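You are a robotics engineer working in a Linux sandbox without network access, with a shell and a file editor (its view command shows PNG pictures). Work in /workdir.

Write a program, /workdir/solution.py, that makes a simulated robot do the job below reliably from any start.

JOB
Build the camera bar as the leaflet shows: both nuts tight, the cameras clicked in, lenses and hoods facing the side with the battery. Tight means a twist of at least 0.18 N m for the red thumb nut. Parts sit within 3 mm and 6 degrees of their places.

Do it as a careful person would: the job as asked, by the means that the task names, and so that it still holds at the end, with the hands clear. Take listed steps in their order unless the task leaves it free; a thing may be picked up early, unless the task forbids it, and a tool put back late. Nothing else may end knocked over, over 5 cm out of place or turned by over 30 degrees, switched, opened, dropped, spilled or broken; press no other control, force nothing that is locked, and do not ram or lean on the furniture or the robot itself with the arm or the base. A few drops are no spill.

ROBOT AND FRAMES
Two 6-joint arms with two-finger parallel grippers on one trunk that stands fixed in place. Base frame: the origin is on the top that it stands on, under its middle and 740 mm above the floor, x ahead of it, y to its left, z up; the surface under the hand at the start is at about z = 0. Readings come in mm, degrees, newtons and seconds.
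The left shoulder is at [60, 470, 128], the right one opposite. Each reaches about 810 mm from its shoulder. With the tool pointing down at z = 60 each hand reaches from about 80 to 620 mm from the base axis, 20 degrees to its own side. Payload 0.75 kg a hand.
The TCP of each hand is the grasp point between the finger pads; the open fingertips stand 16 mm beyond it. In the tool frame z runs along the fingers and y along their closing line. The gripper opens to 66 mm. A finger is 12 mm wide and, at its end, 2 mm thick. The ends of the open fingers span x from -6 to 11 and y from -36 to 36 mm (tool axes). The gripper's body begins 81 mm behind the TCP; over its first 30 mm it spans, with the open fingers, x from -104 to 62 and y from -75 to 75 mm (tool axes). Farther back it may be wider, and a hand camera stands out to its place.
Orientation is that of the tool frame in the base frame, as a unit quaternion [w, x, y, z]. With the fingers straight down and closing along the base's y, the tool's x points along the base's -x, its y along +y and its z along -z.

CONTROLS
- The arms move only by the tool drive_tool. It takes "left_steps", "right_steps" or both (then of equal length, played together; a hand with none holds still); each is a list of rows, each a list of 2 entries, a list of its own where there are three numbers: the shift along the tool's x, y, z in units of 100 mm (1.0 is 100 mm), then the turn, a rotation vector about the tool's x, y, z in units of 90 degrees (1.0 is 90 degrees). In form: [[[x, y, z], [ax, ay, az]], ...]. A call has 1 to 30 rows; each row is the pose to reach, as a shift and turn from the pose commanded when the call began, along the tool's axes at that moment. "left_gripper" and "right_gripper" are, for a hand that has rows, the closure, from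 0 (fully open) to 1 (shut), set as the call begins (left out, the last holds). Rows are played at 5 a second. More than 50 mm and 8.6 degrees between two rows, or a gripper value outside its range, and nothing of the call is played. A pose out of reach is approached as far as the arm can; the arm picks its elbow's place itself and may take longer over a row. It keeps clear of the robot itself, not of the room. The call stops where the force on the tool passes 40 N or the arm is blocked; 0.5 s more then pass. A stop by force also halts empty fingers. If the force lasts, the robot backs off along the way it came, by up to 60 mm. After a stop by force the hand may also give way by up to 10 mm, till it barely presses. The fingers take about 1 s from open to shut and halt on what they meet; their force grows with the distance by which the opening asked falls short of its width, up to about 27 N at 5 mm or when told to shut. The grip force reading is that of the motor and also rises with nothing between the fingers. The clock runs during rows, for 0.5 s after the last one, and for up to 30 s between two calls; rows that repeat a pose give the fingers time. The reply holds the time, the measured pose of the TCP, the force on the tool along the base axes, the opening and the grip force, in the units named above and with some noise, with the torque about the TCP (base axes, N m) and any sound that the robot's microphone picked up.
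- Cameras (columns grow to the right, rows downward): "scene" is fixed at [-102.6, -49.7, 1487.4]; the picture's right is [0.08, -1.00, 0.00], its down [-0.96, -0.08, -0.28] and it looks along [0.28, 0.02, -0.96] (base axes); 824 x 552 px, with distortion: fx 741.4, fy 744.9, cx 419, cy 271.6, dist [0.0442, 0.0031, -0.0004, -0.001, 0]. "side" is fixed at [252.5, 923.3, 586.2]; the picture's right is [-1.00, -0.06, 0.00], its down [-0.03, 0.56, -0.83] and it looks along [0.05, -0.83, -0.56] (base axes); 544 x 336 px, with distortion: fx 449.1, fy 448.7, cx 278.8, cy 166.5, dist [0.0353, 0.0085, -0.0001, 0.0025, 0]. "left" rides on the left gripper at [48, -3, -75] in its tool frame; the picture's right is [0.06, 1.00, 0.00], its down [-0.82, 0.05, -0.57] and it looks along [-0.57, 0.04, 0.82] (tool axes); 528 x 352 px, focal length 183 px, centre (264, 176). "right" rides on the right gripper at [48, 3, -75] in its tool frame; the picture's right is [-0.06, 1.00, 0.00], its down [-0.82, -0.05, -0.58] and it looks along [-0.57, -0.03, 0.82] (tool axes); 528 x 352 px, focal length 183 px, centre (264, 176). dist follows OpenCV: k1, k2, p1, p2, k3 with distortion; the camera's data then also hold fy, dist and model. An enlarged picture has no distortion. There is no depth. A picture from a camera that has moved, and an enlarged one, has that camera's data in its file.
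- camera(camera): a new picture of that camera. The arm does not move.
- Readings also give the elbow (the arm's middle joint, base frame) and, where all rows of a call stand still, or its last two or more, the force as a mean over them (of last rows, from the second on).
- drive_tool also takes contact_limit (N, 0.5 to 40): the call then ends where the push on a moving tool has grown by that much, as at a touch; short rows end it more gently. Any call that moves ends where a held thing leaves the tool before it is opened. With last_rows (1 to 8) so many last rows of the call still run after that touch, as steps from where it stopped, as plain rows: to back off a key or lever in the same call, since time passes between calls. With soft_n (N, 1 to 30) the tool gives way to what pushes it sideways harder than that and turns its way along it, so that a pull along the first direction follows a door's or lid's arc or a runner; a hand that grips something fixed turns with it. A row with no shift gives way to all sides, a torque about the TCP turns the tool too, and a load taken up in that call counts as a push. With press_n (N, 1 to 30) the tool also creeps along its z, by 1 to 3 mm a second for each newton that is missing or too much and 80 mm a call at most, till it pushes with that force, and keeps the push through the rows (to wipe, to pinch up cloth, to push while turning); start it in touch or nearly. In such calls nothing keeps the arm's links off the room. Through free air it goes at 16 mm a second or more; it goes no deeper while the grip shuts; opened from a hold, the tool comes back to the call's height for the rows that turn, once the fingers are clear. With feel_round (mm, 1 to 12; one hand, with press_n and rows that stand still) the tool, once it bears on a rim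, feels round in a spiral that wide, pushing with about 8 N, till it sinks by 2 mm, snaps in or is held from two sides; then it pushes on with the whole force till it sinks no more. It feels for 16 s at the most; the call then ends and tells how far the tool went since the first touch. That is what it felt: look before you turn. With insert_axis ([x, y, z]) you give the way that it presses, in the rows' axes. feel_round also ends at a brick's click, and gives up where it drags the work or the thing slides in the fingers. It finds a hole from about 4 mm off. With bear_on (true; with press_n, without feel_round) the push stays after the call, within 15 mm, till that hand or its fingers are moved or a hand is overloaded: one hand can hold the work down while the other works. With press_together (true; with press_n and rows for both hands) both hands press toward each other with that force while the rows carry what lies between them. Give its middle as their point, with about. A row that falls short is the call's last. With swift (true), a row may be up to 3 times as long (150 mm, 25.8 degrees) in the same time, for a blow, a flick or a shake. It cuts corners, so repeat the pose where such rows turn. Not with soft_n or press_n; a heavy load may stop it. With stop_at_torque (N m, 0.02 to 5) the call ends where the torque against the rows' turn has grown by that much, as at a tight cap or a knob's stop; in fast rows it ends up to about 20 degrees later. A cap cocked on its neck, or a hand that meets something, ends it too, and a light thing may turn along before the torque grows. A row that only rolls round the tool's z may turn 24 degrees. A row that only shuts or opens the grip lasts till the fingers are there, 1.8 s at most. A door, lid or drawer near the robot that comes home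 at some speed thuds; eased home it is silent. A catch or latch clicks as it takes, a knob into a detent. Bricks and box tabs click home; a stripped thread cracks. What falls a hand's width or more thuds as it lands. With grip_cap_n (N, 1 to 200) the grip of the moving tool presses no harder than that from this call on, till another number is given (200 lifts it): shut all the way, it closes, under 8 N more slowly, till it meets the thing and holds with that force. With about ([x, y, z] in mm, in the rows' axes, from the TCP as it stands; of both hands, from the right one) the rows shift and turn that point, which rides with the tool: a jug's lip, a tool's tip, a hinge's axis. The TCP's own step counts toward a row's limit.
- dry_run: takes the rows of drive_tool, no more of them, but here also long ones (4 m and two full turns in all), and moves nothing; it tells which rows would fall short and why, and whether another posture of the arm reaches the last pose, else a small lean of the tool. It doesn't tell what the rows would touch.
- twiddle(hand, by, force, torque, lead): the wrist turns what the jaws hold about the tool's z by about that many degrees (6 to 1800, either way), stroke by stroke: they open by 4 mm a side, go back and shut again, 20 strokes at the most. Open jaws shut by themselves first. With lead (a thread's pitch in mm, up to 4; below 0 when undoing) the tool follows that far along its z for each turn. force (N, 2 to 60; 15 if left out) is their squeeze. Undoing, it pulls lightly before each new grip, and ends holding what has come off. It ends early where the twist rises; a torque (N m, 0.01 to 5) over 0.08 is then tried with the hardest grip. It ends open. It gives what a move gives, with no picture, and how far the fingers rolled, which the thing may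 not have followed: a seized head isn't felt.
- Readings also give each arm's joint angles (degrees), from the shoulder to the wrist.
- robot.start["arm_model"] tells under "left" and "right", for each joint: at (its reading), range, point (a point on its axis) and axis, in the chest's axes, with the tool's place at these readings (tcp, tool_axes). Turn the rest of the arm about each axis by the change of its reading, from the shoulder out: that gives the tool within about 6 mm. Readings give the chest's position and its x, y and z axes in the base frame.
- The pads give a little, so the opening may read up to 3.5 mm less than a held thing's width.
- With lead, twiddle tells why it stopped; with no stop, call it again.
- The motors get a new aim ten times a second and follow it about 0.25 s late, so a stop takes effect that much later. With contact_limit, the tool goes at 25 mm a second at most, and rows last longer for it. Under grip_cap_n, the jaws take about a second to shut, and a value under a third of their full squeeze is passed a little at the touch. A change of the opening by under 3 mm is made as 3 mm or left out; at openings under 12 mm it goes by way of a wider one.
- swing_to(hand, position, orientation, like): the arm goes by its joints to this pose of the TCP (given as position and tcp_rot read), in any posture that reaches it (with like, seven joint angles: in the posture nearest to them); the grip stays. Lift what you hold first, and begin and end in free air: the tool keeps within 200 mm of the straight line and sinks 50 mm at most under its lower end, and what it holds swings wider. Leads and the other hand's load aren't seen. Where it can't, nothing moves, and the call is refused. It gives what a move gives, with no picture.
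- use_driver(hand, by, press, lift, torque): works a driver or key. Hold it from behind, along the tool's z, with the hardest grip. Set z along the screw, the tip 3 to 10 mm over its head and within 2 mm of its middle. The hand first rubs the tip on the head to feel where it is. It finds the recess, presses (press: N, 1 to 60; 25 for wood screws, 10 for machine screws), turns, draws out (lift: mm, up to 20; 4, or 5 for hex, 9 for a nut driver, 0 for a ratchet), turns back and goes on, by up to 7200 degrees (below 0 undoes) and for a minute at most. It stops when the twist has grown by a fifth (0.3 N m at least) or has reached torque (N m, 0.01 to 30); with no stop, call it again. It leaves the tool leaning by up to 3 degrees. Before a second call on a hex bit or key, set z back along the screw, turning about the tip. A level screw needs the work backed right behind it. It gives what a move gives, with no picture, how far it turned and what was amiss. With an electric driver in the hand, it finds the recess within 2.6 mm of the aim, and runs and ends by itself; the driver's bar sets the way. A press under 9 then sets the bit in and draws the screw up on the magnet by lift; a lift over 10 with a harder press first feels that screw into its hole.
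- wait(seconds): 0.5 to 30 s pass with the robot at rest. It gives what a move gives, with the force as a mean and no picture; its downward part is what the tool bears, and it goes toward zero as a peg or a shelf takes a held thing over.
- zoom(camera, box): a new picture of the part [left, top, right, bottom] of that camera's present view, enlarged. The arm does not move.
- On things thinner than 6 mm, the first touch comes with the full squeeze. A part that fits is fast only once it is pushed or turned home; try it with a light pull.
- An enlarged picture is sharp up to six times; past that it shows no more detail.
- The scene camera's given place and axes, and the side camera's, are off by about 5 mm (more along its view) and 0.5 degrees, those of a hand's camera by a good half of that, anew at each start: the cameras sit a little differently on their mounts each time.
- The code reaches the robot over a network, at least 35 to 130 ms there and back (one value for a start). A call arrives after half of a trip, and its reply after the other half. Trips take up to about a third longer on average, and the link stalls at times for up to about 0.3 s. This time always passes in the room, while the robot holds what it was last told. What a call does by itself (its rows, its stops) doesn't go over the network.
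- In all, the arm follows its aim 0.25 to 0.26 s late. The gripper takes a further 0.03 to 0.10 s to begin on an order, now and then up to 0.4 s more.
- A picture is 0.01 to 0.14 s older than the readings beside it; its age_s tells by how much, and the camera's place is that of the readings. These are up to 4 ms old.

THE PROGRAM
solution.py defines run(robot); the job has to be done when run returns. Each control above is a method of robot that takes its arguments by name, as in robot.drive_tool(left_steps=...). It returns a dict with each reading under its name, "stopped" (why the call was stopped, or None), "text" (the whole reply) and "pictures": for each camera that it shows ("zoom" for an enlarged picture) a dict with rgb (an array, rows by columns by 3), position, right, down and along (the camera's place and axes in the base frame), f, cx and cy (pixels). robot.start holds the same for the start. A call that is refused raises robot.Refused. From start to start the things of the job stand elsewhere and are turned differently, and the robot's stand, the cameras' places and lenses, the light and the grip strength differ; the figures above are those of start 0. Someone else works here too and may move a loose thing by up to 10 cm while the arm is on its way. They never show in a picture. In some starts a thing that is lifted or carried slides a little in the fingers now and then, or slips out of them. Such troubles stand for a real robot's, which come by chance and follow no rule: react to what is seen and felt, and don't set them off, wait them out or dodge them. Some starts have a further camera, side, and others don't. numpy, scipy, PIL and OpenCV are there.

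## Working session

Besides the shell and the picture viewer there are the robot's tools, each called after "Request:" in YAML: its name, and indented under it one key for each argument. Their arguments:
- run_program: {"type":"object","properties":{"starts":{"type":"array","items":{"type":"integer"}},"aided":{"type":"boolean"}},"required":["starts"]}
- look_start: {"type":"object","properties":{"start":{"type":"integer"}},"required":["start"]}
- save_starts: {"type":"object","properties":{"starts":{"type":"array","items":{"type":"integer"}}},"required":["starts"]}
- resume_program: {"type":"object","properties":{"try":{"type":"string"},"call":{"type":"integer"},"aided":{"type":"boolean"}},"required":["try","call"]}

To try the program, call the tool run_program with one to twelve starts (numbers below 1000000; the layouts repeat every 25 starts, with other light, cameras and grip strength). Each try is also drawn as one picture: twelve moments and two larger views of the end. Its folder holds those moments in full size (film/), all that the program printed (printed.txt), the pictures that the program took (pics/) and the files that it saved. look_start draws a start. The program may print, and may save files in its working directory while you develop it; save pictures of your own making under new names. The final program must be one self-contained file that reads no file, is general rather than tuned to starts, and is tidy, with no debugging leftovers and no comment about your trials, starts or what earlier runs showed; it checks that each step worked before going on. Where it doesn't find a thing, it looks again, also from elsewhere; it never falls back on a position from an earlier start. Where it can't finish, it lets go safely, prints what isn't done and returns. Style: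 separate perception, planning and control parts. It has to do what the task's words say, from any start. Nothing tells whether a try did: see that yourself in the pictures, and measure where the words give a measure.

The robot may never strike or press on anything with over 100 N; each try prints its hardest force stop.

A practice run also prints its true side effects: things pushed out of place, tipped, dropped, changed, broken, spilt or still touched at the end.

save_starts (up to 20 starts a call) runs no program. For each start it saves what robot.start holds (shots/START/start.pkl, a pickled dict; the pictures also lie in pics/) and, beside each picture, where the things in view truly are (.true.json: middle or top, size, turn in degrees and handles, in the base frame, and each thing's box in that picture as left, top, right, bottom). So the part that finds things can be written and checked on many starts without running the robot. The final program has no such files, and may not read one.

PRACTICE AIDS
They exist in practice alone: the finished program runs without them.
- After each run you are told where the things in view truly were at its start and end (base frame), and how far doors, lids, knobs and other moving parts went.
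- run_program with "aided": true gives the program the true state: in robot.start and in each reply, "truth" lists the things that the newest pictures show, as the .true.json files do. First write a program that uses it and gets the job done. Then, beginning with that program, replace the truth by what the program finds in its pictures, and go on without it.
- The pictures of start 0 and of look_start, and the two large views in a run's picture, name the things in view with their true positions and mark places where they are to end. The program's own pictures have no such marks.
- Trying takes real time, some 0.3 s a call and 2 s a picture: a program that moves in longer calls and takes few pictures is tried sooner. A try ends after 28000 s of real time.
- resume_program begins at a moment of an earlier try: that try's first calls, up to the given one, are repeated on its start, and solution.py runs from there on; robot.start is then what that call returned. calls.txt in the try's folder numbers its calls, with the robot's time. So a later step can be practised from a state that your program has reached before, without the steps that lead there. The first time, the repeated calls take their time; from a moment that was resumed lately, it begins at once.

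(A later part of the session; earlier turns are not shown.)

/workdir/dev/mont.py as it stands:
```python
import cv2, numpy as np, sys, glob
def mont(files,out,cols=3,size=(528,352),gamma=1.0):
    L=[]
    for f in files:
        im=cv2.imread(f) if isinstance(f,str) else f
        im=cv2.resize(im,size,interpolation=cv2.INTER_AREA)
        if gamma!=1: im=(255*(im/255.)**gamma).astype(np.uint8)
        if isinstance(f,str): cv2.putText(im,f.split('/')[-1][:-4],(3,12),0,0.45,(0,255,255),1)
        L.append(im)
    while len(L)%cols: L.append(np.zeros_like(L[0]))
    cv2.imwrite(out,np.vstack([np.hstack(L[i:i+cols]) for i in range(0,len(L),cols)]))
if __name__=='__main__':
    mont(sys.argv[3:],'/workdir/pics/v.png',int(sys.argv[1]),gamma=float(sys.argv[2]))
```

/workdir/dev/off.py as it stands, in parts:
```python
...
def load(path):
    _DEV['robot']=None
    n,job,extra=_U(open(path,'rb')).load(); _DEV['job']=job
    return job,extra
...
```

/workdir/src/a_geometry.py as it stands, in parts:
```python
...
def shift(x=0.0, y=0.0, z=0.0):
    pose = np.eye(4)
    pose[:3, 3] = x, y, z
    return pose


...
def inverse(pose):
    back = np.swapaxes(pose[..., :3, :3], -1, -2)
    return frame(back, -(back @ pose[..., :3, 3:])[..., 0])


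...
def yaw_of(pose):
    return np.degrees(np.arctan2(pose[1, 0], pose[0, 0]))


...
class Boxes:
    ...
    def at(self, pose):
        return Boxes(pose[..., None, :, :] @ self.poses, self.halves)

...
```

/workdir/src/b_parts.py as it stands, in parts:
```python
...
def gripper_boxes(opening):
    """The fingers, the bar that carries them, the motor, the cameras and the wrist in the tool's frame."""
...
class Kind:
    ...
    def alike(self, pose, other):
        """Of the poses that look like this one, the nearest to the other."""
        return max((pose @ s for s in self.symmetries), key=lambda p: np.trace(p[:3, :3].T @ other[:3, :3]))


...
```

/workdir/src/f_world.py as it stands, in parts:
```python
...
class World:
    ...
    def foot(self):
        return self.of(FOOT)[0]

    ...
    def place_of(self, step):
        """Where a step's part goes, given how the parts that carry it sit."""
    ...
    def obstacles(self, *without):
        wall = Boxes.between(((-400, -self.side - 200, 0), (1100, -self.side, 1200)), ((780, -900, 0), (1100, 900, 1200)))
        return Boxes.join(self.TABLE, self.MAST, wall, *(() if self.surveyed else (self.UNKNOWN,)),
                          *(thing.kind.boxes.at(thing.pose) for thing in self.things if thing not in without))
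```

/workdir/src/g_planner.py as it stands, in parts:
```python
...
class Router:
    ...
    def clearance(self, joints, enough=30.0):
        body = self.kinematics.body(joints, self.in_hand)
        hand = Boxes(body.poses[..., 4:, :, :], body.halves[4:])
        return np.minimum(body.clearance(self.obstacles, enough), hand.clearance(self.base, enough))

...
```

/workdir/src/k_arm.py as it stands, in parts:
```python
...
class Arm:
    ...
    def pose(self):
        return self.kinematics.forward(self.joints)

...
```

```bash
cd /workdir && cat src/m_scout.py
```

```text
# ======================================================================================
# CONTROL: looking, to keep the world up to date
# ======================================================================================

class Scout:
    """Moves the cameras about, and enters what they show in the world and in the calibration."""

    RESTING = np.diag([4.0, 4.0, 0.6, 0.25, 0.25, 4.0]) ** 2
    ASKEW = np.diag([4.0, 4.0, 4.0, 6.0, 6.0, 5.0]) ** 2
    STANDING = np.diag([2.0, 2.0, 0.8, 0.3, 0.3, 1.0]) ** 2
    SLIDING = np.diag([0.5, 0.5, 0.1, 0.15, 0.15, 0.4]) ** 2

    def __init__(self, world, calibration, eyes, mover):
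        self.world, self.calibration, self.eyes, self.mover = world, calibration, eyes, mover
        self.arms = mover.arms

    def calibrate(self):
        """Lets all cameras see the foot, and begins again if it has been moved meanwhile."""
        for _ in range(4):
            self.world.clear()
            self.search([FOOT], hands=False)
            if not self.world.of(FOOT):
                raise Failure("the foot is not to be found")
            foot = self.world.foot
            view = self.eyes.close("scene", apply(foot.pose, FOOT.shape.points), 30)
            before = Fit([view], FOOT.shape, foot.pose, np.diag([5, 5, 10, 0.7, 0.7, 2]) ** 2)
            self.calibration.begin(foot.pose)
            self.calibration.add(view, before.pose, before.information)
            seen = [self.sight_foot(arm) for arm in self.arms.values()]
            self.clear_view()
            later = self.eyes.close("scene", apply(foot.pose, FOOT.shape.points), 30)
            later.pose = view.pose
            after = Fit([later], FOOT.shape, before.pose, np.diag([5, 5, 0.5, 0.1, 0.1, 2]) ** 2)
            log("calibration", seen, before.score, after.score, gap_between(before.pose, after.pose), self.calibration.values)  # DEV
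            if all(seen) and after.score > 0.8 * before.score and np.less(gap_between(before.pose, after.pose), (1.0, 0.5)).all():
                self.world.clear()
                self.world.add(FOOT, self.calibration.foot())
                self.mover.margins = dict.fromkeys(HANDS, 0.0)
                return
        raise Failure("the cameras could not be calibrated on the foot")

    def sight_foot(self, arm, count=9):
        """Looks at the foot from postures that differ as much as they can; tells whether enough of them saw it."""
        self.mover.park(self.mover.other(arm))
        groups = [vantages(self.mover.router(arm), arm.mount, self.world.foot.middle, distances, 20, 65)
                  for distances in ((240, 360), (360, 600))]
        choices, far = np.vstack(groups), np.repeat([0, 1], [len(group) for group in groups])
        novelty, good = np.full(len(choices), 90.0), 0
        for _ in range(2 * count):
            index = self.mover.go_near(arm, choices, -60 * novelty + 1e4 * far * (good < 2))
            if index is None:
                break
            novelty = np.minimum(novelty, np.linalg.norm((choices - choices[index]) * (1, 1.5, 1.5, 0.6, 1, 0.3), axis=1))
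            wide, foot = self.eyes.wide(arm.hand), self.calibration.foot()
            doubt = self.calibration.foot_doubt(wide)
            rough = Fit.anywhere(wide, FOOT.shape, foot, doubt, count=12)
            close = self.eyes.close(arm.hand, apply(rough.pose, FOOT.shape.points))
            fit = Fit([close], FOOT.shape, foot, doubt, start=rough.pose)
            log("  foot", rough.score, fit.score, fit.seen, twist_between(foot, fit.pose))  # DEV
            keep_picture(close, [(FOOT.shape, fit.pose)], "cal")  # DEV
            if fit.score > 0.55 and fit.seen > 50:
                self.calibration.add(close, fit.pose, fit.information)
                good += 1
                if good == count:
                    break
        return good >= count - 3

    def clear_view(self):
        for arm in self.arms.values():
            self.mover.park(arm)

    def search(self, kinds, hands=True):
        """Looks for the things of these kinds that the world lacks, from one place after another till it has them."""
        views = []
        for view in self.table_views(hands):
            views.append(view)
            if len(views) == 1 and self.world.surveyed:
                self.review(view)
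            if self.take_from(view, kinds, len(views) > 2):
                return
            if len(views) == 2 and any(self.take_from(seen, kinds, True) for seen in views):
                return
        self.world.doubted.clear()

    def review(self, view):
        """Follows the build in the scene camera's view, and forgets the loose things that have left their places."""
        world, survey = self.world, Survey(view, self.world.level_at)
        shape, around = world.shape_of(world.built), view.around(world.foot.middle, 330, 1.4)
        for spread in (3, 15, 50):
            fit = Fit.anywhere(around, shape, world.foot.levelled, np.diag([spread, spread, 1, 0.2, 0.2, spread / 4]) ** 2)
            log("  review build", fit.score, twist_between(world.foot.pose, fit.pose))  # DEV
            if fit.score > 0.5:
                world.move(world.built, fit.pose)
                break
        for thing in world.built:
            survey.take(thing.kind, thing.pose)
        for thing in set(world.loose(*PARTS)) - {arm.thing for arm in self.arms.values()}:
            mark = survey.examine(thing.kind, thing.levelled)[0]
            log("  review", thing.kind.name, mark)  # DEV
            if mark is not None and mark < 0.5:
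                world.things.remove(thing)

    def table_views(self, hands):
        """Views of the table: the scene camera's with the arms turned out and in, then the hands' own."""
        self.clear_view()
        yield self.eyes.table()
        for arm in self.arms.values():
            self.mover.travel(arm, self.mover.PARKED[arm.hand] * (5, 1, 1, 1, 1, 1) - (0, 25, 0, 0, 0, 0))
        yield self.eyes.table()
        for x, y in itertools.product((330, 130, 520), (-480, -300, -100, 100, 300, 480)) if hands else ():
            arm = self.arms["left" if y > 0 else "right"]
            self.mover.park(self.mover.other(arm))
            choices = vantages(self.mover.router(arm), arm.mount, np.array([x, y, 0.0]), (330, 420), 25)
            if self.mover.go_near(arm, choices, 2000 * arm.kinematics.forward(choices)[:, 2, 2]) is not None:
                yield self.eyes.wide(arm.hand)

    def take_from(self, view, kinds, any_way):
        """Enters the missing things that a view shows; tells whether all are known now."""
        world, survey = self.world, Survey(view, self.world.level_at, self.world.doubted)
        for thing in world.things:
            survey.take(thing.kind, thing.pose)
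        if view.camera == "scene" and not world.of(LEAFLET):
            world.add(LEAFLET, survey.leaflet())
        for group in ([FOOT, TRAY], PARTS):
            wanted = {kind: kind.count - len(world.of(kind)) for kind in group if kind in kinds}
            for kind, pose in survey.find(wanted, any_way):
                thing = world.add(kind, pose)
                thing.vote(votes_in(view, kind, pose) * {CAMERA: 1.0, HOOD: 0.5}.get(kind, 0.0))
                if kind is UPRIGHT and pose[2, 2] > 0.9 and not any(t.kind is HOLDER for t in world.near(pose[:3, 3], 0)):
                    world.add(HOLDER, pose)
        world.surveyed = world.surveyed or kinds != [FOOT]
        return all(len(world.of(kind)) == kind.count for kind in kinds if kind is not TRAY)

    def inspect(self, arm, thing):
        """Finds a loose thing, and those round it, from where the hand stands."""
        kind, guess, wide = thing.kind, thing.levelled, self.eyes.wide(arm.hand)
        others = self.world.shapes_near(thing.middle, thing, *self.world.of(TRAY))
        close = self.eyes.close(arm.hand, apply(guess, kind.shape.points), 18)
        views = [wide.around(thing.middle, np.linalg.norm(kind.size) + 30, 0.6), close]
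        fit = Fit.closely(views, kind.shape, guess, self.RESTING, others)
        log("  inspect", kind.name, fit.score, fit.seen, twist_between(guess, fit.pose))  # DEV
        if fit.score < 0.65:
            askew = Fit.closely(views, kind.shape, guess, self.ASKEW, others)
            log("  askew", askew.score, askew.seen, twist_between(guess, askew.pose))  # DEV
            if askew.score > max(fit.score + 0.12, 0.55):
                fit, thing.level = askew, None
        keep_picture(close, [(kind.shape, fit.pose)], "see")  # DEV
        if not shows(close, kind, fit):
            self.world.forget(thing)
            raise Mishap(f"the {kind.name} is not where it was")
        for holder in self.world.near(thing.pose[:3, 3], 0) if kind is UPRIGHT else ():
            if holder.kind is HOLDER:
                holder.pose = fit.pose
        thing.pose = fit.pose
        thing.vote(votes_in(close, kind, fit.pose, others) * (0.4 if kind is HOOD else 1.0))
        for other in self.world.near(thing.middle, 70):
            if other is not thing and other not in self.world.built and other.kind in PARTS + [TRAY]:
                fit = Fit([wide], other.kind.shape, other.levelled, self.RESTING / 2, self.world.shapes_near(other.middle, other))
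                log("   neighbour", other.kind.name, fit.score, fit.seen, twist_between(other.pose, fit.pose))  # DEV
                if fit.score > 0.55 and fit.seen > 8:
                    other.pose = fit.pose

    def find_held(self, arm, views):
        """Finds how the held thing sits in the hand."""
        thing, tool = arm.thing, views[0].tool
        guess = tool @ inverse(arm.grasp.pose)
        pinch = shift(*apply(tool, PINCH)) @ frame(tool[:3, :3], 0.0)
        lever = np.eye(6)
        lever[:3, 3:] = np.radians(np.cross(np.eye(3), guess[:3, 3] - pinch[:3, 3])).T
        doubt = lever @ doubt_in(pinch, [2.0, 0.8, 2.0, 0.7, 3.0, 0.7]) @ lever.T
        fit = Fit.closely(views, thing.kind.shape, guess, doubt, self.world.shapes_near(thing.middle, thing))
        log("  held", fit.score, fit.seen, twist_between(inverse(tool) @ guess, inverse(tool) @ fit.pose))  # DEV
        if not shows(views[-1], thing.kind, fit):
            keep_picture(views[-1], [(thing.kind.shape, fit.pose)], "lost")  # DEV
            raise Mishap(f"the {thing.kind.name} is not where the hand should have it")
        thing.pose = fit.pose
        arm.grasp = Grasp(inverse(thing.pose) @ tool, arm.grasp.width)

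    def check_held(self, arm):
        arm.thing.pose = arm.pose @ inverse(arm.grasp.pose)
        views = [self.eyes.wide(arm.hand), self.eyes.close(arm.hand, apply(arm.thing.pose, arm.thing.kind.shape.points))]
        self.find_held(arm, views)
        keep_picture(views[-1], [(arm.thing.kind.shape, arm.thing.pose)], "held")  # DEV
        arm.grasp.pose = inverse(arm.thing.vote(votes_in(views[-1], arm.thing.kind, arm.thing.pose))) @ arm.grasp.pose

    def show(self, arm):
        """Holds a thing up to the scene camera till it is plain which way round it is."""
        thing = arm.thing
        for _ in range(3):
            choices = showings(self.mover.router(arm), thing, arm.grasp, self.eyes.outlook("scene"))
            if self.mover.go_near(arm, choices, -2.0 * np.minimum(Router.stride(choices, arm.joints), 200)) is None:
                break
            view = self.eyes.close("scene", apply(thing.pose, thing.kind.shape.points), 30)
            view.blockers = [(finger_shape(arm.opening), arm.pose)]
            fit = Fit.closely([view.around(thing.middle, 80, 0.7), view], thing.kind.shape, thing.pose, np.diag([5, 5, 4, 1, 1, 1]) ** 2)
            log("  shown", fit.score, twist_between(thing.pose, fit.pose))  # DEV
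            keep_picture(view, [(thing.kind.shape, fit.pose)], "show")  # DEV
            arm.grasp.pose = inverse(thing.vote(votes_in(view, thing.kind, fit.pose))) @ arm.grasp.pose
            if len(thing.options) == 1:
                return
        raise Mishap(f"it is not plain which way round the {thing.kind.name} is")

    def find_build(self, views):
        """Finds the build, and then its bar and its foot apart, as the uprights have some play between them."""
        world = self.world
        others = world.shapes_near(world.foot.middle, *world.built, *world.of(TRAY, LEAFLET))
        fit = Fit.closely(views, world.shape_of(world.built), world.foot.levelled, self.STANDING, others)
        log("  build", fit.score, fit.seen, twist_between(world.foot.pose, fit.pose))  # DEV
        if fit.score < 0.45:
            keep_picture(views[0], [(world.shape_of(world.built), fit.pose)], "lost")  # DEV
            raise Mishap("the foot is not where it was")
        world.move(world.built, fit.pose)
        bar = [thing for thing in world.built if thing.kind in (RAIL, NUT, CRADLE, CAMERA, HOOD)]
        if bar:
            self.refine(views, bar)
            self.refine(views, [thing for thing in world.built if thing.kind in (FOOT, RECORDER, BATTERY)])

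    def refine(self, views, things):
        """Follows things that may have slid a little together."""
        others = [(thing.kind.shape, thing.pose) for thing in self.world.near(things[0].middle, 200) if thing not in things]
        fit = Fit(views, self.world.shape_of(things), things[0].pose, self.SLIDING, others, (4, 3, 2))
        log("  refine", things[0].kind.name, len(things), fit.score, fit.seen, twist_between(things[0].pose, fit.pose))  # DEV
        if fit.score > 0.5:
            self.world.move(things, fit.pose)

    def site_views(self, arm, step):
        """A wide view, and close ones of where a step's part meets what carries it."""
        place = self.world.place_of(step)
        points = [[(x, 0, z) for z in (0, 45)] for x in STUD_X] if step.kind is RAIL else [
            [(x, y, z) for x in step.kind.size[0] / 2 * np.array([-1, 1]) for y in step.kind.size[1] / 2 * np.array([-1, 1])
             for z in (0, step.depth + 30)]]
        return [self.eyes.wide(arm.hand)] + [self.eyes.close(arm.hand, apply(place, group)) for group in points]

    def take_aim(self, arm, step):
        """Finds the held part and what will carry it in the same pictures; tells the tool's pose that brings it in."""
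        thing, views = arm.thing, self.site_views(arm, step)
        self.find_held(arm, views)
        self.find_build(views)
        for carrier in step.carriers:
            self.refine(views, [carrier.thing])
        keep_picture(views[-1], [(thing.kind.shape, thing.pose), (self.world.shape_of(self.world.built), self.world.foot.pose)], "aim")  # DEV
        return thing.kind.alike(self.world.place_of(step) @ step.entry, thing.pose) @ arm.grasp.pose

    def find_at_place(self, arm, step, thing):
        """Finds a part that has been let go at its place; tells the twist by which it is off, in the place's axes."""
        views = self.site_views(arm, step)
        self.find_build(views)
        place = thing.kind.alike(self.world.place_of(step), thing.pose)
        others = self.world.shapes_near(thing.middle, thing)
        fits = [Fit.closely(views, thing.kind.shape, guess, np.diag([1.5, 1.5, 3.0, 2.0, 2.0, 2.0]) ** 2, others)
                for guess in (place, nudged(place, twist_between(place, thing.pose) * 0.6))]
        fit = max(fits, key=lambda fit: fit.score)
        off = twist_between(np.eye(4), inverse(place) @ fit.pose)
        log("  seat", fit.score, fit.seen, off)  # DEV
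        keep_picture(views[-1], [(thing.kind.shape, fit.pose), (self.world.shape_of(self.world.built), self.world.foot.pose)], "seat")  # DEV
        if not shows(views[-1], thing.kind, fit):
            self.world.forget(thing)
            raise Mishap(f"the {thing.kind.name} is not at its place")
        thing.pose, thing.level = fit.pose, None
        return off
```

```bash
cd /workdir && cat src/n_skills.py src/z_job.py; cat dev/harness.py
```

```text
# ======================================================================================
# CONTROL: taking, carrying and fitting parts
# ======================================================================================

class Handler:
    """Brings a part into a hand in such a way that it can be built in; intent is the hand and pose last made for."""

    def __init__(self, world, mover, scout):
        self.world, self.mover, self.scout, self.arms = world, mover, scout, mover.arms
        self.intent = None

    def plan(self, step, thing, near=None):
        held = next(((arm.hand, arm.grasp) for arm in self.arms.values() if arm.thing is thing), None)
        planner = GraspPlanner(self.world, thing, self.mover.parked_bodies(), held)
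        goal = Station(planner, self.world.place_of(step) @ step.entry, step.depth + 10, step.back, step.lean, 2.0,
                       self.world.gate_of(step))
        transfer = planner.plan(goal, False, near)
        if transfer is None or transfer.cost > 5:
            transfer = planner.plan(goal, True, near)
        log("  plan", thing.kind.name, thing.middle, describe(transfer))  # DEV
        return transfer

    def choose(self, step):
        """The part to be built in next, with its first carry: one that is held or badly seated, or else the easiest."""
        things, place = self.world.loose(step.kind), apply(self.world.place_of(step), step.kind.middle)
        things = ([thing for thing in things if any(arm.thing is thing for arm in self.arms.values())]
                  or [thing for thing in things if np.linalg.norm(thing.middle - place) < 35] or things)
        plans = [(thing, self.plan(step, thing)) for thing in things]
        plans = [(thing, transfer) for thing, transfer in plans if transfer]
        if not plans:
            raise Mishap(f"no {step.kind.name} can be taken")
        return min(plans, key=lambda plan: plan[1].cost)

    def fetch(self, step):
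        """Tells the arm that holds a part for the step, and the pose at which it can let the part go."""
        thing, transfer = self.choose(step)
        for _ in range(8):
            slid = transfer.start is None
            if not slid:
                transfer = self.approach(step, thing, transfer)
                slid = self.pick(self.arms[transfer.hand], thing, transfer)
            arm, unsure = self.arms[transfer.hand], len(thing.options) > 1
            if unsure:
                self.scout.show(arm)
            if unsure or slid:
                transfer = self.plan(step, thing)
                if transfer is None:
                    raise Mishap(f"the {thing.kind.name} cannot be set down as it is held")
            if transfer.last:
                return arm, transfer.end
            self.set_down(arm, transfer.end)
            transfer = self.plan(step, thing)
            if transfer is None:
                break
        raise Mishap(f"the {thing.kind.name} cannot be turned as it is needed")

    def approach(self, step, thing, transfer):
        """Takes the open hand over a thing and plans anew with what its camera shows, till the plan stands."""
        for _ in range(5):
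            arm, tool = self.arms[transfer.hand], transfer.start @ transfer.grasp.pose
            self.intent = arm.hand, tool
            self.mover.park(self.mover.other(arm))
            router = self.mover.router(arm, transfer.grasp.opening)
            line = arm.kinematics.solve(np.array([tool @ shift(z=-back) for back in (42, 56, 70, 84)]))
            free = np.cumprod(np.r_[True, ((arm.kinematics.room(line) > 1) & (router.clearance(line) > 6))[1:]])
            if not self.mover.go(arm, line[free.sum() - 1], transfer.grasp.opening):
                raise Mishap(f"there is no way to the {thing.kind.name}")
            self.scout.inspect(arm, thing)
            transfer = self.plan(step, thing, self.intent)
            if transfer is None:
                break
            if transfer.hand == arm.hand and np.less(gap_between(tool, transfer.start @ transfer.grasp.pose), (12, 12)).all():
                return transfer
        raise Mishap(f"the {thing.kind.name} cannot be taken as it lies")

    def pick(self, arm, thing, transfer):
        """Takes and lifts a thing; tells whether it sits in the hand otherwise than planned."""
        grasp, thing.pose = transfer.grasp, transfer.start
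        self.move(arm, thing.pose @ grasp.pose @ shift(z=-42), pace=20, opening=grasp.opening)
        before = thing.pose
        self.scout.inspect(arm, thing)
        if gap_between(before, thing.pose)[1] > 45:
            raise Mishap(f"the {thing.kind.name} is not as it was")
        tool = thing.pose @ grasp.pose
        self.move(arm, tool @ shift(z=-30), tool @ shift(z=-1))
        arm.settle(tool, PINCH, 1.3, 1.0, 2)
        width = arm.grip(0.0)
        log("  grip", width, grasp.width, twist_between(tool, arm.pose))  # DEV
        if not -4.5 < width - grasp.width < 2.5:
            raise Mishap(f"the fingers did not shut on the {thing.kind.name}")
        arm.thing, arm.grasp = thing, Grasp(inverse(thing.pose) @ arm.pose, grasp.width)
        arm.grasp.pose[:3, 3] -= arm.grasp.pose[:3, 1] * (arm.grasp.pose[:3, 1] @ (arm.grasp.pose - grasp.pose)[:3, 3])
        self.move(arm, shift(z=Station.RISE) @ arm.pose, pace=9)
        self.check_grip(arm)
        self.scout.check_held(arm)
        return not np.less(gap_between(grasp.pose, arm.grasp.pose), (3, 5)).all()

    @staticmethod
    def check_grip(arm):
        if not arm.holds:
            raise Mishap(f"the {arm.thing.kind.name} has slipped out of the hand")

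    @staticmethod
    def move(arm, *targets, **options):
        stopped = arm.line(*targets, **options)
        if stopped:
            raise Mishap(f"the {arm.hand} hand was stopped ({stopped})")

    def carry(self, arm, pose, rise):
        """Takes the held thing to so many mm over a pose."""
        self.intent = arm.hand, pose @ arm.grasp.pose
        if not self.mover.go(arm, arm.kinematics.solve(shift(z=rise) @ pose @ arm.grasp.pose)):
            raise Mishap(f"there is no way for the {arm.thing.kind.name}")
        self.check_grip(arm)

    def set_down(self, arm, pose):
        thing = arm.thing
        self.carry(arm, pose, Station.RISE)
        self.scout.check_held(arm)
        tool = pose @ arm.grasp.pose
        self.move(arm, shift(z=6) @ tool)
        self.move(arm, shift(z=-1.5) @ tool, pace=5)
        thing.level = apply(pose, thing.kind.middle)[2] - thing.kind.height(pose) / 2
        self.let_go(arm)
        self.draw_back(arm, 42)
        self.scout.inspect(arm, thing)

    @staticmethod
    def let_go(arm):
        arm.thing.pose = arm.pose @ inverse(arm.grasp.pose)
        opening, arm.thing, arm.grasp = arm.grasp.opening, None, None
        arm.grip(opening)

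    def draw_back(self, arm, distance):
        self.move(arm, arm.pose @ shift(z=-distance))
        arm.sync()

    def back_off(self, arm):
        """After a mishap, takes a hand clear of what it has met; it keeps what it still holds."""
        if arm.thing:
            arm.grip(0.0)
            if arm.holds:
                arm.thing.pose = arm.pose @ inverse(arm.grasp.pose)
            else:
                self.world.things.remove(arm.thing)
                arm.thing, arm.grasp = None, None
        elif arm.value("finger_force") > 5:
            arm.grip(arm.opening + 10)
        if arm.pose[2, 3] < 320:
            ways = [shift(z=36) @ arm.pose, arm.pose @ shift(z=-40)][::1 if arm.thing else -1]
            joints = arm.kinematics.solve(np.array(ways))
            router = self.mover.router(arm)
            good = (arm.kinematics.room(joints) > -2) & (router.clearance(joints) > min(router.clearance(arm.joints), 3.0) - 1)
            if good.any():
                arm.line(ways[good.argmax()], pace=9)
        arm.sync()


class Fitter:
    """Puts a held part in its place, and makes it fast there."""

    TIGHT = 0.34

    def __init__(self, world, scout, handler):
        self.world, self.scout, self.handler, self.mover = world, scout, handler, handler.mover

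    def fit(self, arm, step, end):
        thing, clicks = arm.thing, arm.link.clicks
        self.handler.carry(arm, self.world.gate_of(step) @ end, step.depth + 10)
        checkpoint("over " + step.kind.name, (arm, step))  # DEV
        if step.gate:
            self.pass_gate(arm, step)
        self.insert(arm, step)
        if step.kind is CAMERA and arm.link.clicks == clicks:
            arm.press(16, 24, 30)
        clicked = step.kind is CAMERA and arm.link.clicks > clicks
        self.handler.let_go(arm)
        if clicked:
            thing.pose, step.thing, step.fast = self.world.place_of(step), thing, True
        if step.kind is RECORDER:
            self.handler.move(arm, shift(*-7 * self.world.foot.pose[:3, 1]) @ arm.pose, arm.pose, pace=4, free=False)
        self.handler.draw_back(arm, step.back)
        if step.gate:
            self.handler.move(arm, self.world.gate_of(step) @ arm.pose, pace=6)
        if not clicked:
            self.check_seat(arm, step, thing)

    def pass_gate(self, arm, step):
        """Lines the hand up in front of the place, and takes it in slowly."""
        for _ in range(2):
            tool = shift(z=step.depth + 8) @ self.scout.take_aim(arm, step)
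            arm.settle(self.world.gate_of(step) @ tool, -80 * Z)
        log("  gate", self.mover.router(arm).clearance(arm.kinematics.solve(np.array([tool, shift(z=-20) @ tool]))))  # DEV
        self.handler.move(arm, tool, pace=6)

    def check_seat(self, arm, step, thing):
        """Takes a part that has been let go for built in, if it sits as it should."""
        off = self.scout.find_at_place(arm, step, thing)
        aside = 2.2 if step.kind is HOOD else 3.5
        if np.hypot(*off[:2]) > aside or off[2] > step.proud + 4.5 or (np.abs(off[3:]) > 5.5).any():
            raise Mishap(f"the {step.kind.name} does not sit right")
        play = np.clip(off * (1, 1, 0, 0, 0, 1), -1.5, 1.5)
        thing.pose = thing.kind.alike(self.world.place_of(step), thing.pose) @ nudged(shift(z=step.proud), play)
        step.thing, step.fast = thing, not step.proud

    def make_fast(self, step):
        if step.kind is NUT:
            self.tighten(step)
        else:
            self.click_in(step)
        step.thing.pose, step.fast = shift(z=-step.proud) @ step.thing.pose, True

    def line_up(self, arm, step):
        """Holds the part over its place, in line with it; tells the tool's pose that seats it."""
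        for _ in range(4):
            tool = self.scout.take_aim(arm, step)
            point = apply(inverse(arm.grasp.pose), (0, 0, 0))
            miss = np.hypot(*(apply(tool, point) - apply(arm.pose, point))[:2])
            turned = gap_between(tool, arm.pose)[1]
            log("  line up", miss, turned)  # DEV
            if miss < 2.5 and turned < 2:
                break
            self.handler.move(arm, shift(z=step.depth + 10) @ tool)
        return tool

    def enter(self, arm, step):
        """Lowers the part till it goes in; where it lands on a rim instead, it is lifted and tried a little aside.

        Tells the tool's pose that seats the part.
        """
        for _ in range(3):
            tool, hole = self.line_up(arm, step), HoleSearch()
            point = apply(inverse(arm.grasp.pose), (0, 0, 0))
            for _ in range(7):
                aim = shift(*hole.likeliest()) @ tool
                self.handler.move(arm, shift(z=step.depth + 5) @ aim, pace=7)
                arm.settle(shift(z=step.depth + 4.5) @ aim, point)
                for deep in (4, 7):
                    self.handler.move(arm, shift(z=step.depth - deep) @ aim, pace=4, free=False)
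                    landed = apply(arm.pose, point) - apply(tool, point)
                    log("  landed", hole.likeliest(), landed - step.depth * Z, arm.force)  # DEV
                    if landed[2] < step.depth - 3:
                        return shift(*landed[:2]) @ tool
                hole.rule_out(landed[:2])
            self.handler.move(arm, shift(z=step.depth + 10) @ tool, pace=7)
        raise Mishap(f"the {step.kind.name} does not go in")

    def insert(self, arm, step):
        """Lowers the part into its place, square with the foot, and sees that it is down."""
        seat = self.enter(arm, step) @ inverse(arm.grasp.pose)
        if step.kind is HOOD:
            seat = self.world.place_of(step) @ shift(y=-1.0)
        if step.kind in (CRADLE, CAMERA, HOOD):
            seat = frame(step.kind.alike(self.world.foot.pose @ step.place, seat)[:3, :3], seat[:3, 3])
        self.handler.move(arm, shift(z=4 if step.kind is NUT else -4) @ seat @ arm.grasp.pose, pace=5, free=False)
        for last in (False, True):
            miss = twist_between(self.scout.take_aim(arm, step) @ inverse(arm.grasp.pose), arm.thing.pose)
            log("  down", miss, arm.force)  # DEV
            if miss[2] < step.proud + 4.5:
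                return
            if not last:
                arm.press(12)
        raise Mishap(f"the {step.kind.name} does not go down")

    def click_in(self, step):
        """Presses a camera home with the tips of the shut fingers."""
        camera = step.thing
        holds = [shift(z=CAMERA.size[2]) @ turn(2, yaw) @ turn(1, 180 + lean) @ shift(z=-16)
                 for lean in (0, 10, 20, 30) for yaw in range(0, 360, 30)]
        tools = camera.pose @ np.array(holds)
        for arm in self.mover.nearest_first(camera.middle):
            router = Router(arm.kinematics, gripper_boxes(0.0), self.world.obstacles(camera))
            joints = arm.kinematics.solve(np.array([shift(z=40) @ tools, shift(z=-5) @ tools]))
            good = np.flatnonzero(((arm.kinematics.room(joints) > 4) & (router.clearance(joints) > 4)).all(axis=0))
            if len(good) and self.mover.go(arm, joints[0, good[0]], 40.0):
                self.scout.find_build(self.scout.site_views(arm, step))
                clicks, tool = arm.link.clicks, camera.pose @ holds[good[0]]
                self.handler.move(arm, shift(z=15) @ tool, opening=0.0)
                self.handler.move(arm, tool, pace=5, free=False)
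                arm.press(18, 26, 30)
                self.handler.draw_back(arm, 30)
                if arm.link.clicks > clicks:
                    return
        raise Mishap("the camera does not click in")

    def plan_stroke(self, step, opening):
        """The arm that is to turn a nut, and the joint angles along its stroke."""
        place, plans = shift(*step.thing.pose[:2, 3], self.world.place_of(step)[2, 3]), []
        for arm in self.mover.nearest_first(place[:3, 3]):
            obstacles = Boxes.join(self.world.obstacles(step.thing), self.mover.parked_bodies()[arm.hand])
            plans.append((arm, nut_stroke(Router(arm.kinematics, gripper_boxes(opening), obstacles), place)))
        return max(plans, key=lambda plan: min(len(plan[1]), 24))

    def tighten(self, step):
        """Runs a nut down its stud, stroke by stroke, and pulls it tight."""
        opening = 36.0
        arm, stroke = self.plan_stroke(step, opening)
        log("  stroke", arm.hand, len(stroke))  # DEV
        if len(stroke) < 4 or not self.mover.go(arm, arm.kinematics.solve(arm.kinematics.forward(stroke[0]) @ shift(z=-30)), opening):
            raise Mishap("there is no way to the nut")
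        before = self.world.place_of(step)
        self.scout.find_build(self.scout.site_views(arm, step))
        stroke = arm.kinematics.solve(shift(*(self.world.place_of(step) - before)[:3, 3]) @ arm.kinematics.forward(stroke))
        self.handler.move(arm, arm.kinematics.forward(stroke[0]), pace=7)
        for _ in range(360 // len(stroke)):
            self.grip_nut(arm, stroke[0])
            snug = arm.follow([stroke[1:] - stroke[0] + arm.joints], 48.0, free=False, stop_at_torque=0.12)
            log("  turned", arm.value("width"), twist_between(arm.kinematics.forward(stroke[0]), arm.pose), snug)  # DEV
            self.wind_back(arm, stroke, len(stroke) // 2 - 1 if snug else 0, opening)
            if snug:
                self.grip_nut(arm, stroke[len(stroke) // 2 - 1])
                if self.pull_tight(arm):
                    arm.grip(opening)
                    self.handler.move(arm, arm.pose @ shift(z=-30))
                    return
                self.wind_back(arm, stroke, 0, opening)
        raise Mishap("the nut does not get tight")

    @staticmethod
    def grip_nut(arm, joints):
        arm.settle(arm.kinematics.forward(joints), PINCH, 1.0, 1.8, 3)
        arm.rest()
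        if abs(arm.grip(0.0) - 24) > 3.5:
            raise Mishap("the fingers did not shut on the nut")

    @staticmethod
    def wind_back(arm, stroke, index, opening):
        """Opens the fingers and takes them back along a stroke to one of its poses."""
        arm.grip(opening)
        here = int(Router.stride(stroke, arm.joints).argmin())
        way = stroke[np.linspace(here, index, abs(here - index) + 1).astype(int)] - stroke[here] + arm.joints
        if arm.follow([way], 60.0):
            raise Mishap("the hand met something beside the nut")

    def pull_tight(self, arm):
        """Rolls the hand on in small steps; tells whether the twist has become enough."""
        twists = [0.0]
        for _ in range(14):
            arm.play([arm.aim @ turn(2, 3)] * 3)
            twists.append(-arm.pose[:3, 2] @ arm.value("ft_torque"))
            if np.mean(twists[-2:]) > self.TIGHT:
                break
        log("  twists", np.array(twists))  # DEV
        return np.mean(twists[-2:]) > self.TIGHT


# ======================================================================================
# THE JOB
# ======================================================================================

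class Job:
    """Works through the leaflet."""

    TRIES = 7

    def __init__(self, robot):
        self.link = Link(robot)
        calibration = Calibration(robot.start)
        self.world = World(calibration.kinematics)
        self.arms = {hand: Arm(hand, self.link, calibration) for hand in HANDS}
        self.mover = Mover(self.world, self.arms)
        self.scout = Scout(self.world, calibration, Eyes(self.link, calibration, self.arms), self.mover)
        self.handler = Handler(self.world, self.mover, self.scout)
        self.fitter = Fitter(self.world, self.scout, self.handler)

    def build(self):
        self.persist(self.look_round)
        while self.world.next_step:
            self.persist(self.take_step)
        self.persist(self.scout.clear_view)

    def look_round(self):
        self.scout.calibrate()
        self.scout.search([TRAY] + PARTS)

    def take_step(self):
        step = self.world.next_step
        checkpoint(step.kind.name)  # DEV
        if step.thing is None:
            arm, end = self.handler.fetch(step)
            self.fitter.fit(arm, step, end)
        if not step.fast:
            self.fitter.make_fast(step)

    def persist(self, action):
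        """Tries an action till it works, with the hands drawn back and a fresh look after each mishap."""
        for attempt in range(self.TRIES):
            try:
                if attempt:
                    self.recover()
                action()
                self.world.shunned.clear()
                return
            except Mishap as mishap:
                print(f"Mishap: {mishap}.")
                log("MISHAP", mishap)  # DEV
        raise Failure("no try has worked")

    def recover(self):
        if self.handler.intent:
            self.world.shunned.append(self.handler.intent)
        for arm in self.arms.values():
            self.handler.back_off(arm)
        if self.world.surveyed:
            self.scout.search(PARTS)


def run(robot):
    job = Job(robot)
    job = dev_begin(job)  # DEV
    try:
        job.build()
    except Failure as failure:
        print("Not done:", failure)
        log("NOT DONE", failure)  # DEV


# ---- development harness ----
import io as _io, os as _os, pickle as _pickle, time as _time, json as _json, traceback as _tb
np.set_printoptions(precision=2, suppress=True, linewidth=200)
_DEV = {"calls": 0, "job": None, "t0": _time.time(), "pics": 0}
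_OPT = _json.load(open('/workdir/dev/options.json'))
def _fmt(a):
    if isinstance(a, (float, np.floating)): return '%.2f' % a
    if isinstance(a, tuple): return '(' + ' '.join(_fmt(x) for x in a) + ')'
    if isinstance(a, np.ndarray): return '[' + ' '.join('%g' % round(float(x), 2) for x in a.ravel()) + ']'
    return str(a)
def log(*a):
    with open('log.txt', 'a') as f: print('%4d' % _DEV["calls"], *map(_fmt, a), file=f)
def note_call(control, arguments, reply):
    _DEV["calls"] += 1
    lines = [l for l in reply["text"].split('\n') if 'sound' in l.lower() or 'heard' in l.lower() or 'microphone' in l.lower()]
    if reply.get("stopped") or lines: log('    !', control, reply.get("stopped"), lines)
    with open('replies.txt', 'a') as f: print(_DEV["calls"], control, {k: v for k, v in arguments.items() if 'steps' not in k}, '\n   ', reply["text"].replace('\n', ' | '), file=f)
def note_lag(q, move, lag):
    with open('lags.txt', 'a') as f: print(*np.r_[q, move, lag].round(3), file=f)
def extra_text(reply):
    return ' | '.join(l for l in reply["text"].split('\n') if not l.startswith(('left_', 'right_', 'chest', 'left joints', 'right joints')))
def describe(t):
    if t is None: return None
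    return '%s cost %.1f %s tilt %s/%d end %s w %g' % (t.hand, t.cost, 'last' if t.last else 'relay', '-' if t.start is None else int(tilt_between((t.start @ t.grasp.pose)[:3, 2], -Z)), tilt_between((t.end @ t.grasp.pose)[:3, 2], -Z), _fmt(t.end[:3, 3].round()), t.grasp.width)
def keep_picture(view, items, tag):
    if not _OPT.get("pictures", True): return
    if tag in _OPT.get("views", ()):
        _os.makedirs('views', exist_ok=True); d = dict(vars(view), image=view.image.round().astype(np.uint8), blockers=[(s.corners, p) for s, p in view.blockers])
        _pickle.dump((d, [(next((k.name for k in PARTS + [FOOT] if k.shape is s), None), p) for s, p in items]), open('views/%04d_%s.pkl' % (_DEV["calls"], tag), 'wb'))
    im = (255 * (np.clip(view.image[:, :, ::-1], 0, 255) / 255.) ** 0.7).astype(np.uint8).copy()
    for k, (shape, pose) in enumerate(items):
        c = Contour(view, shape, pose, [it for j, it in enumerate(items) if j != k])
        for p, h in zip(c.pixels, c.half):
            cv2.line(im, tuple(int(x) for x in (p - 0.4 * h) * 16), tuple(int(x) for x in (p + 0.4 * h) * 16), ((0, 255, 0), (255, 0, 255))[k % 2], 1, cv2.LINE_AA, 4)
    _os.makedirs('dbg', exist_ok=True); cv2.imwrite('dbg/%04d_%s.jpg' % (_DEV["calls"], tag), im)
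class _P(_pickle.Pickler):
    def persistent_id(self, o):
        if o is _DEV.get("robot"): return "robot"
        return self.names.get(id(o))
class _U(_pickle.Unpickler):
    def persistent_load(self, n): return _DEV["robot"] if n == "robot" else globals()[n]
def checkpoint(tag, extra=None):
    job = _DEV["job"]; log('== checkpoint', tag, 'sim %.0f s, real %.0f s, cpu %.0f s' % (job.link.reading["time"], _time.time() - _DEV["t0"], _time.process_time()))
    job.scout.calibration.sightings = []
    _os.makedirs('state', exist_ok=True)
    with open('state/%d.pkl' % _DEV["calls"], 'wb') as f:
        p = _P(f); p.names = {id(v): k for k, v in globals().items() if isinstance(v, (type, Kind)) and (isinstance(v, Kind) or v.__module__ == __name__)}
        keep = vars(job).pop("look_round", None); p.dump((_DEV["calls"], job, extra))
        if keep: job.look_round = keep
    if tag == _OPT.get("stop"): raise Failure("stop at " + tag)
def dev_begin(job):
    _DEV["robot"] = job.link.robot
    if job.link.reading.get("time", 1) > 0.5 or "left_position" not in job.link.reading: raise SystemExit
    _DEV["job"] = job
    return job
_run = run
def run(robot):
    _DEV["robot"] = robot
    if robot.start.get("time", 1) < 0.5: return _run(robot)
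    _DEV["calls"], job, extra = _U(open(_OPT["resume"], 'rb')).load(); _DEV["job"] = job
    for old, new in zip(job.world.steps, leaflet_steps()):
        for k, v in vars(new).items():
            if k not in ("thing", "carriers", "fast") and (k not in vars(old) or k in ("place", "depth", "entry", "back", "lean", "proud", "gate")): setattr(old, k, v)
    for s in job.world.steps:
        if "fast" not in vars(s): s.fast = s.thing is not None
    for o, k, v in ((job.world, "doubted", []), (job.world, "shunned", []), (job.link, "clicks", 0), (job.handler, "intent", None)): vars(o).setdefault(k, v)
    job.look_round = lambda: None
    for t in job.world.things: t.pose = frame(Rotation.from_matrix(t.pose[:3, :3]).as_matrix(), t.pose[:3, 3])
    for arm in job.arms.values(): arm.synced = False
    try:
        if _OPT.get("script"): exec(open(_OPT["script"]).read(), globals()); script(job, extra)
        else: job.build()
    except (Failure, Mishap) as trouble: log("NOT DONE", trouble); print("Not done:", trouble)
```

```bash
cd /workdir && ls runs/026_start3 runs/026_start3/film runs/026_start3/dbg; cat runs/026_start3/printed.txt | tail -40; sed -n '/^94[5-9]/,$p' runs/026_start3/replies.txt | cut -c1-900 | grep -o '^[0-9]* [a-z_]*\|right_wrist_force[^|]*\|right_position[^|]*' | paste -sd' ' | fold -w 4000; cat dev/off.py
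```

```text
runs/026_start3:
calls.txt
dbg
film
film.png
lags.txt
log.txt
pics
printed.txt
replies.txt
solution.py
state

runs/026_start3/dbg:
0896_see.jpg
0899_see.jpg
0905_held.jpg
0907_show.jpg
0911_held.jpg
0917_see.jpg
0923_see.jpg
0926_see.jpg
0933_held.jpg
0937_aim.jpg
0945_aim.jpg
0951_aim.jpg
0954_aim.jpg
0960_aim.jpg
0965_seat.jpg

runs/026_start3/film:
00_1709s.png
01_1709s.png
02_1801s.png
03_1801s.png
04_1801s.png
05_1801s.png
06_1901s.png
07_1901s.png
08_1901s.png
09_1901s.png
10_1954s.png
11_1954s.png
945 zoom   946 drive_tool   right_position: [364.6, 24.6, 88.7]  right_wrist_force: [4.6, 6.0, -4.0]  947 drive_tool   right_position: [361.9, 21.3, 89.3]  right_wrist_force: [-2.3, -3.6, -6.1]  948 drive_tool   right_position: [363.4, 23.7, 87.4]  right_wrist_force: [8.0, 14.0, -1.5]  949 drive_tool   right_position: [370.0, -31.6, 85.3]  right_wrist_force: [7.6, 11.5, -3.4]  950 camera   951 zoom   952 drive_tool   right_position: [370.8, -31.8, 88.6]  right_wrist_force: [-0.9, 0.4, -8.4]  953 camera   954 zoom   955 drive_tool   right_position: [370.1, -32.1, 84.8]  right_wrist_force: [5.8, 9.3, -4.0]  956 drive_tool   right_position: [370.7, -31.7, 85.2]  right_wrist_force: [7.6, 10.7, -2.9]  957 drive_tool   right_position: [370.2, -32.1, 77.1]  right_wrist_force: [-0.4, -0.3, 3.1]  958 drive_tool   right_position: [369.6, -32.7, 66.6]  right_wrist_force: [2.4, 5.3, 11.6]  959 camera   960 zoom   961 drive_tool   right_position: [369.7, -32.9, 64.5]  right_wrist_force: [2.7, 6.4, 8.2]  962 drive_tool   right_position: [368.9, -32.7, 94.0]  right_wrist_force: [0.5, -0.7, -4.1]  963 drive_tool   right_position: [361.3, 21.7, 94.0]  right_wrist_force: [-7.5, -13.0, -2.1]  964 camera   965 zoom   966 drive_tool   right_position: [515.7, -234.2, 588.2]  right_wrist_force: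 [1.7, 1.7, 0.9]  967 drive_tool   right_position: [399.7, -423.4, 800.9]  right_wrist_force: [1.5, -0.5, 1.4] 
"""offline helpers: exec(open('/workdir/dev/off.py').read())"""
import glob, json, pickle, sys, os, types
os.environ['OMP_NUM_THREADS']='1'
for _f in sorted(glob.glob('/workdir/src/*.py'))+['/workdir/dev/harness.py']: exec(compile(open(_f).read(),_f,'exec'),globals())
def log(*a):
    if VERBOSE: print(*map(_fmt,a))
VERBOSE=True
def keep_picture(*a): pass
def load(path):
    _DEV['robot']=None
    n,job,extra=_U(open(path,'rb')).load(); _DEV['job']=job
    return job,extra
def pic(path):
    d=json.load(open(path[:-4]+'.json')); d['rgb']=cv2.imread(path)[:,:,::-1].copy(); return d
def draw(view,items,scale=2,gamma=0.6):
    im=cv2.resize((255*(view.image[:,:,::-1]/255.)**gamma).astype(np.uint8),None,fx=scale,fy=scale,interpolation=cv2.INTER_CUBIC)
    for k,(shape,pose) in enumerate(items):
        c=Contour(view,shape,pose,[it for j,it in enumerate(items) if j!=k])
        for p,h in zip(c.pixels,c.half):
            a=((p-h*0.5+0.5)*scale-0.5)*16; b=((p+h*0.5+0.5)*scale-0.5)*16
            cv2.line(im,tuple(int(x) for x in a),tuple(int(x) for x in b),((0,255,0),(255,0,255))[k%2],1,cv2.LINE_AA,4)
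    return im
```

```bash
cd /workdir && export OMP_NUM_THREADS=1 && cat > /tmp/t.py <<'E'
exec(open('/workdir/dev/off.py').read())
job,(arm,step)=load('/workdir/runs/026_start3/state/935.pkl')
w=job.world
print(arm.grasp.pose.round(2), yaw_of(w.foot.pose), w.foot.pose[:3,3])
F=inverse(w.foot.pose)
for t in w.built: print(t.kind.name, (F@t.pose)[:3,3].round(1), round(yaw_of(F@t.pose),1))
tool=arm.thing.kind.alike(w.place_of(step),arm.thing.pose)@arm.grasp.pose
print((F@tool).round(2))
for dz in (22,0,28):
  for op in (28,37):
    g=gripper_boxes(op).at(shift(z=dz)@tool)
    print(dz,op,[ (i,round(float(g[i:i+1].clearance(w.obstacles(arm.thing))),1)) for i in range(len(g.halves)) if g[i:i+1].clearance(w.obstacles(arm.thing))<8])
E
python3 /tmp/t.py; python3 dev/mont.py 3 1 runs/026_start3/dbg/0945_aim.jpg runs/026_start3/dbg/0951_aim.jpg runs/026_start3/dbg/0954_aim.jpg runs/026_start3/dbg/0960_aim.jpg runs/026_start3/dbg/0965_seat.jpg; ls runs/026_start3/pics | tail -20
```

```text
[[-1.   -0.01  0.    0.2 ]
 [-0.01  1.   -0.   -0.1 ]
 [-0.   -0.   -1.   56.45]
 [ 0.    0.    0.    1.  ]] -171.80015796106193 [311.55 -75.97  -0.34]
foot [0. 0. 0.] -0.0
upright [-56.1  36.2  13.5] 89.8
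upright [56.2 36.1 13.5] -90.7
rail [ -0.8  36.3 113. ] 0.3
nut [-56.7  36.5 127.9] -150.5
nut [ 55.5  36.  127.2] 135.2
cradle [-110.9   35.9  126.9] 0.4
cradle [ -1.2  36.  125. ] 1.3
cradle [108.9  37.1 126.4] 0.3
camera [-110.9   36.1  136.9] 2.7
camera [ -1.2  36.4 138.7] 2.9
camera [108.8  36.5 137.4] 0.3
hood [-111.9   27.6  173.9] 1.2
hood [ -1.   28.  175.8] 1.4
hood [108.3  28.9 174.5] 0.1
recorder [ 59.9 -28.1  14. ] -1.1
[[ -1.    -0.01   0.   -59.8 ]
 [ -0.01   1.    -0.   -30.1 ]
 [ -0.    -0.    -1.    70.45]
 [  0.     0.     0.     1.  ]]
22 28 [(13, 7.1), (14, 6.5), (16, 1.8), (17, 4.6), (18, 7.7)]
22 37 [(13, 2.9), (14, 2.0), (15, 7.4), (16, 1.8), (17, 4.6), (18, 7.7)]
0 28 [(13, 7.4), (14, 6.6), (15, 7.3), (16, -1.8), (17, 4.5), (18, 7.7), (20, 1.0)]
0 37 [(13, 7.1), (14, 2.1), (15, 2.8), (16, -1.8), (17, 4.5), (18, 7.7), (20, 1.0)]
28 28 [(13, 7.1), (14, 6.5), (15, 4.2), (16, 1.8), (17, 4.6), (18, 7.7)]
28 37 [(13, 2.9), (14, 2.0), (15, 4.2), (16, 1.8), (17, 4.6), (18, 7.7)]
977_zoom.json
977_zoom.png
979_zoom.json
979_zoom.png
982_left.json
982_left.png
983_zoom.json
983_zoom.png
988_left.json
988_left.png
989_zoom.json
989_zoom.png
994_right.json
994_right.png
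995_zoom.json
995_zoom.png
997_right.json
997_right.png
998_zoom.json
998_zoom.png
```

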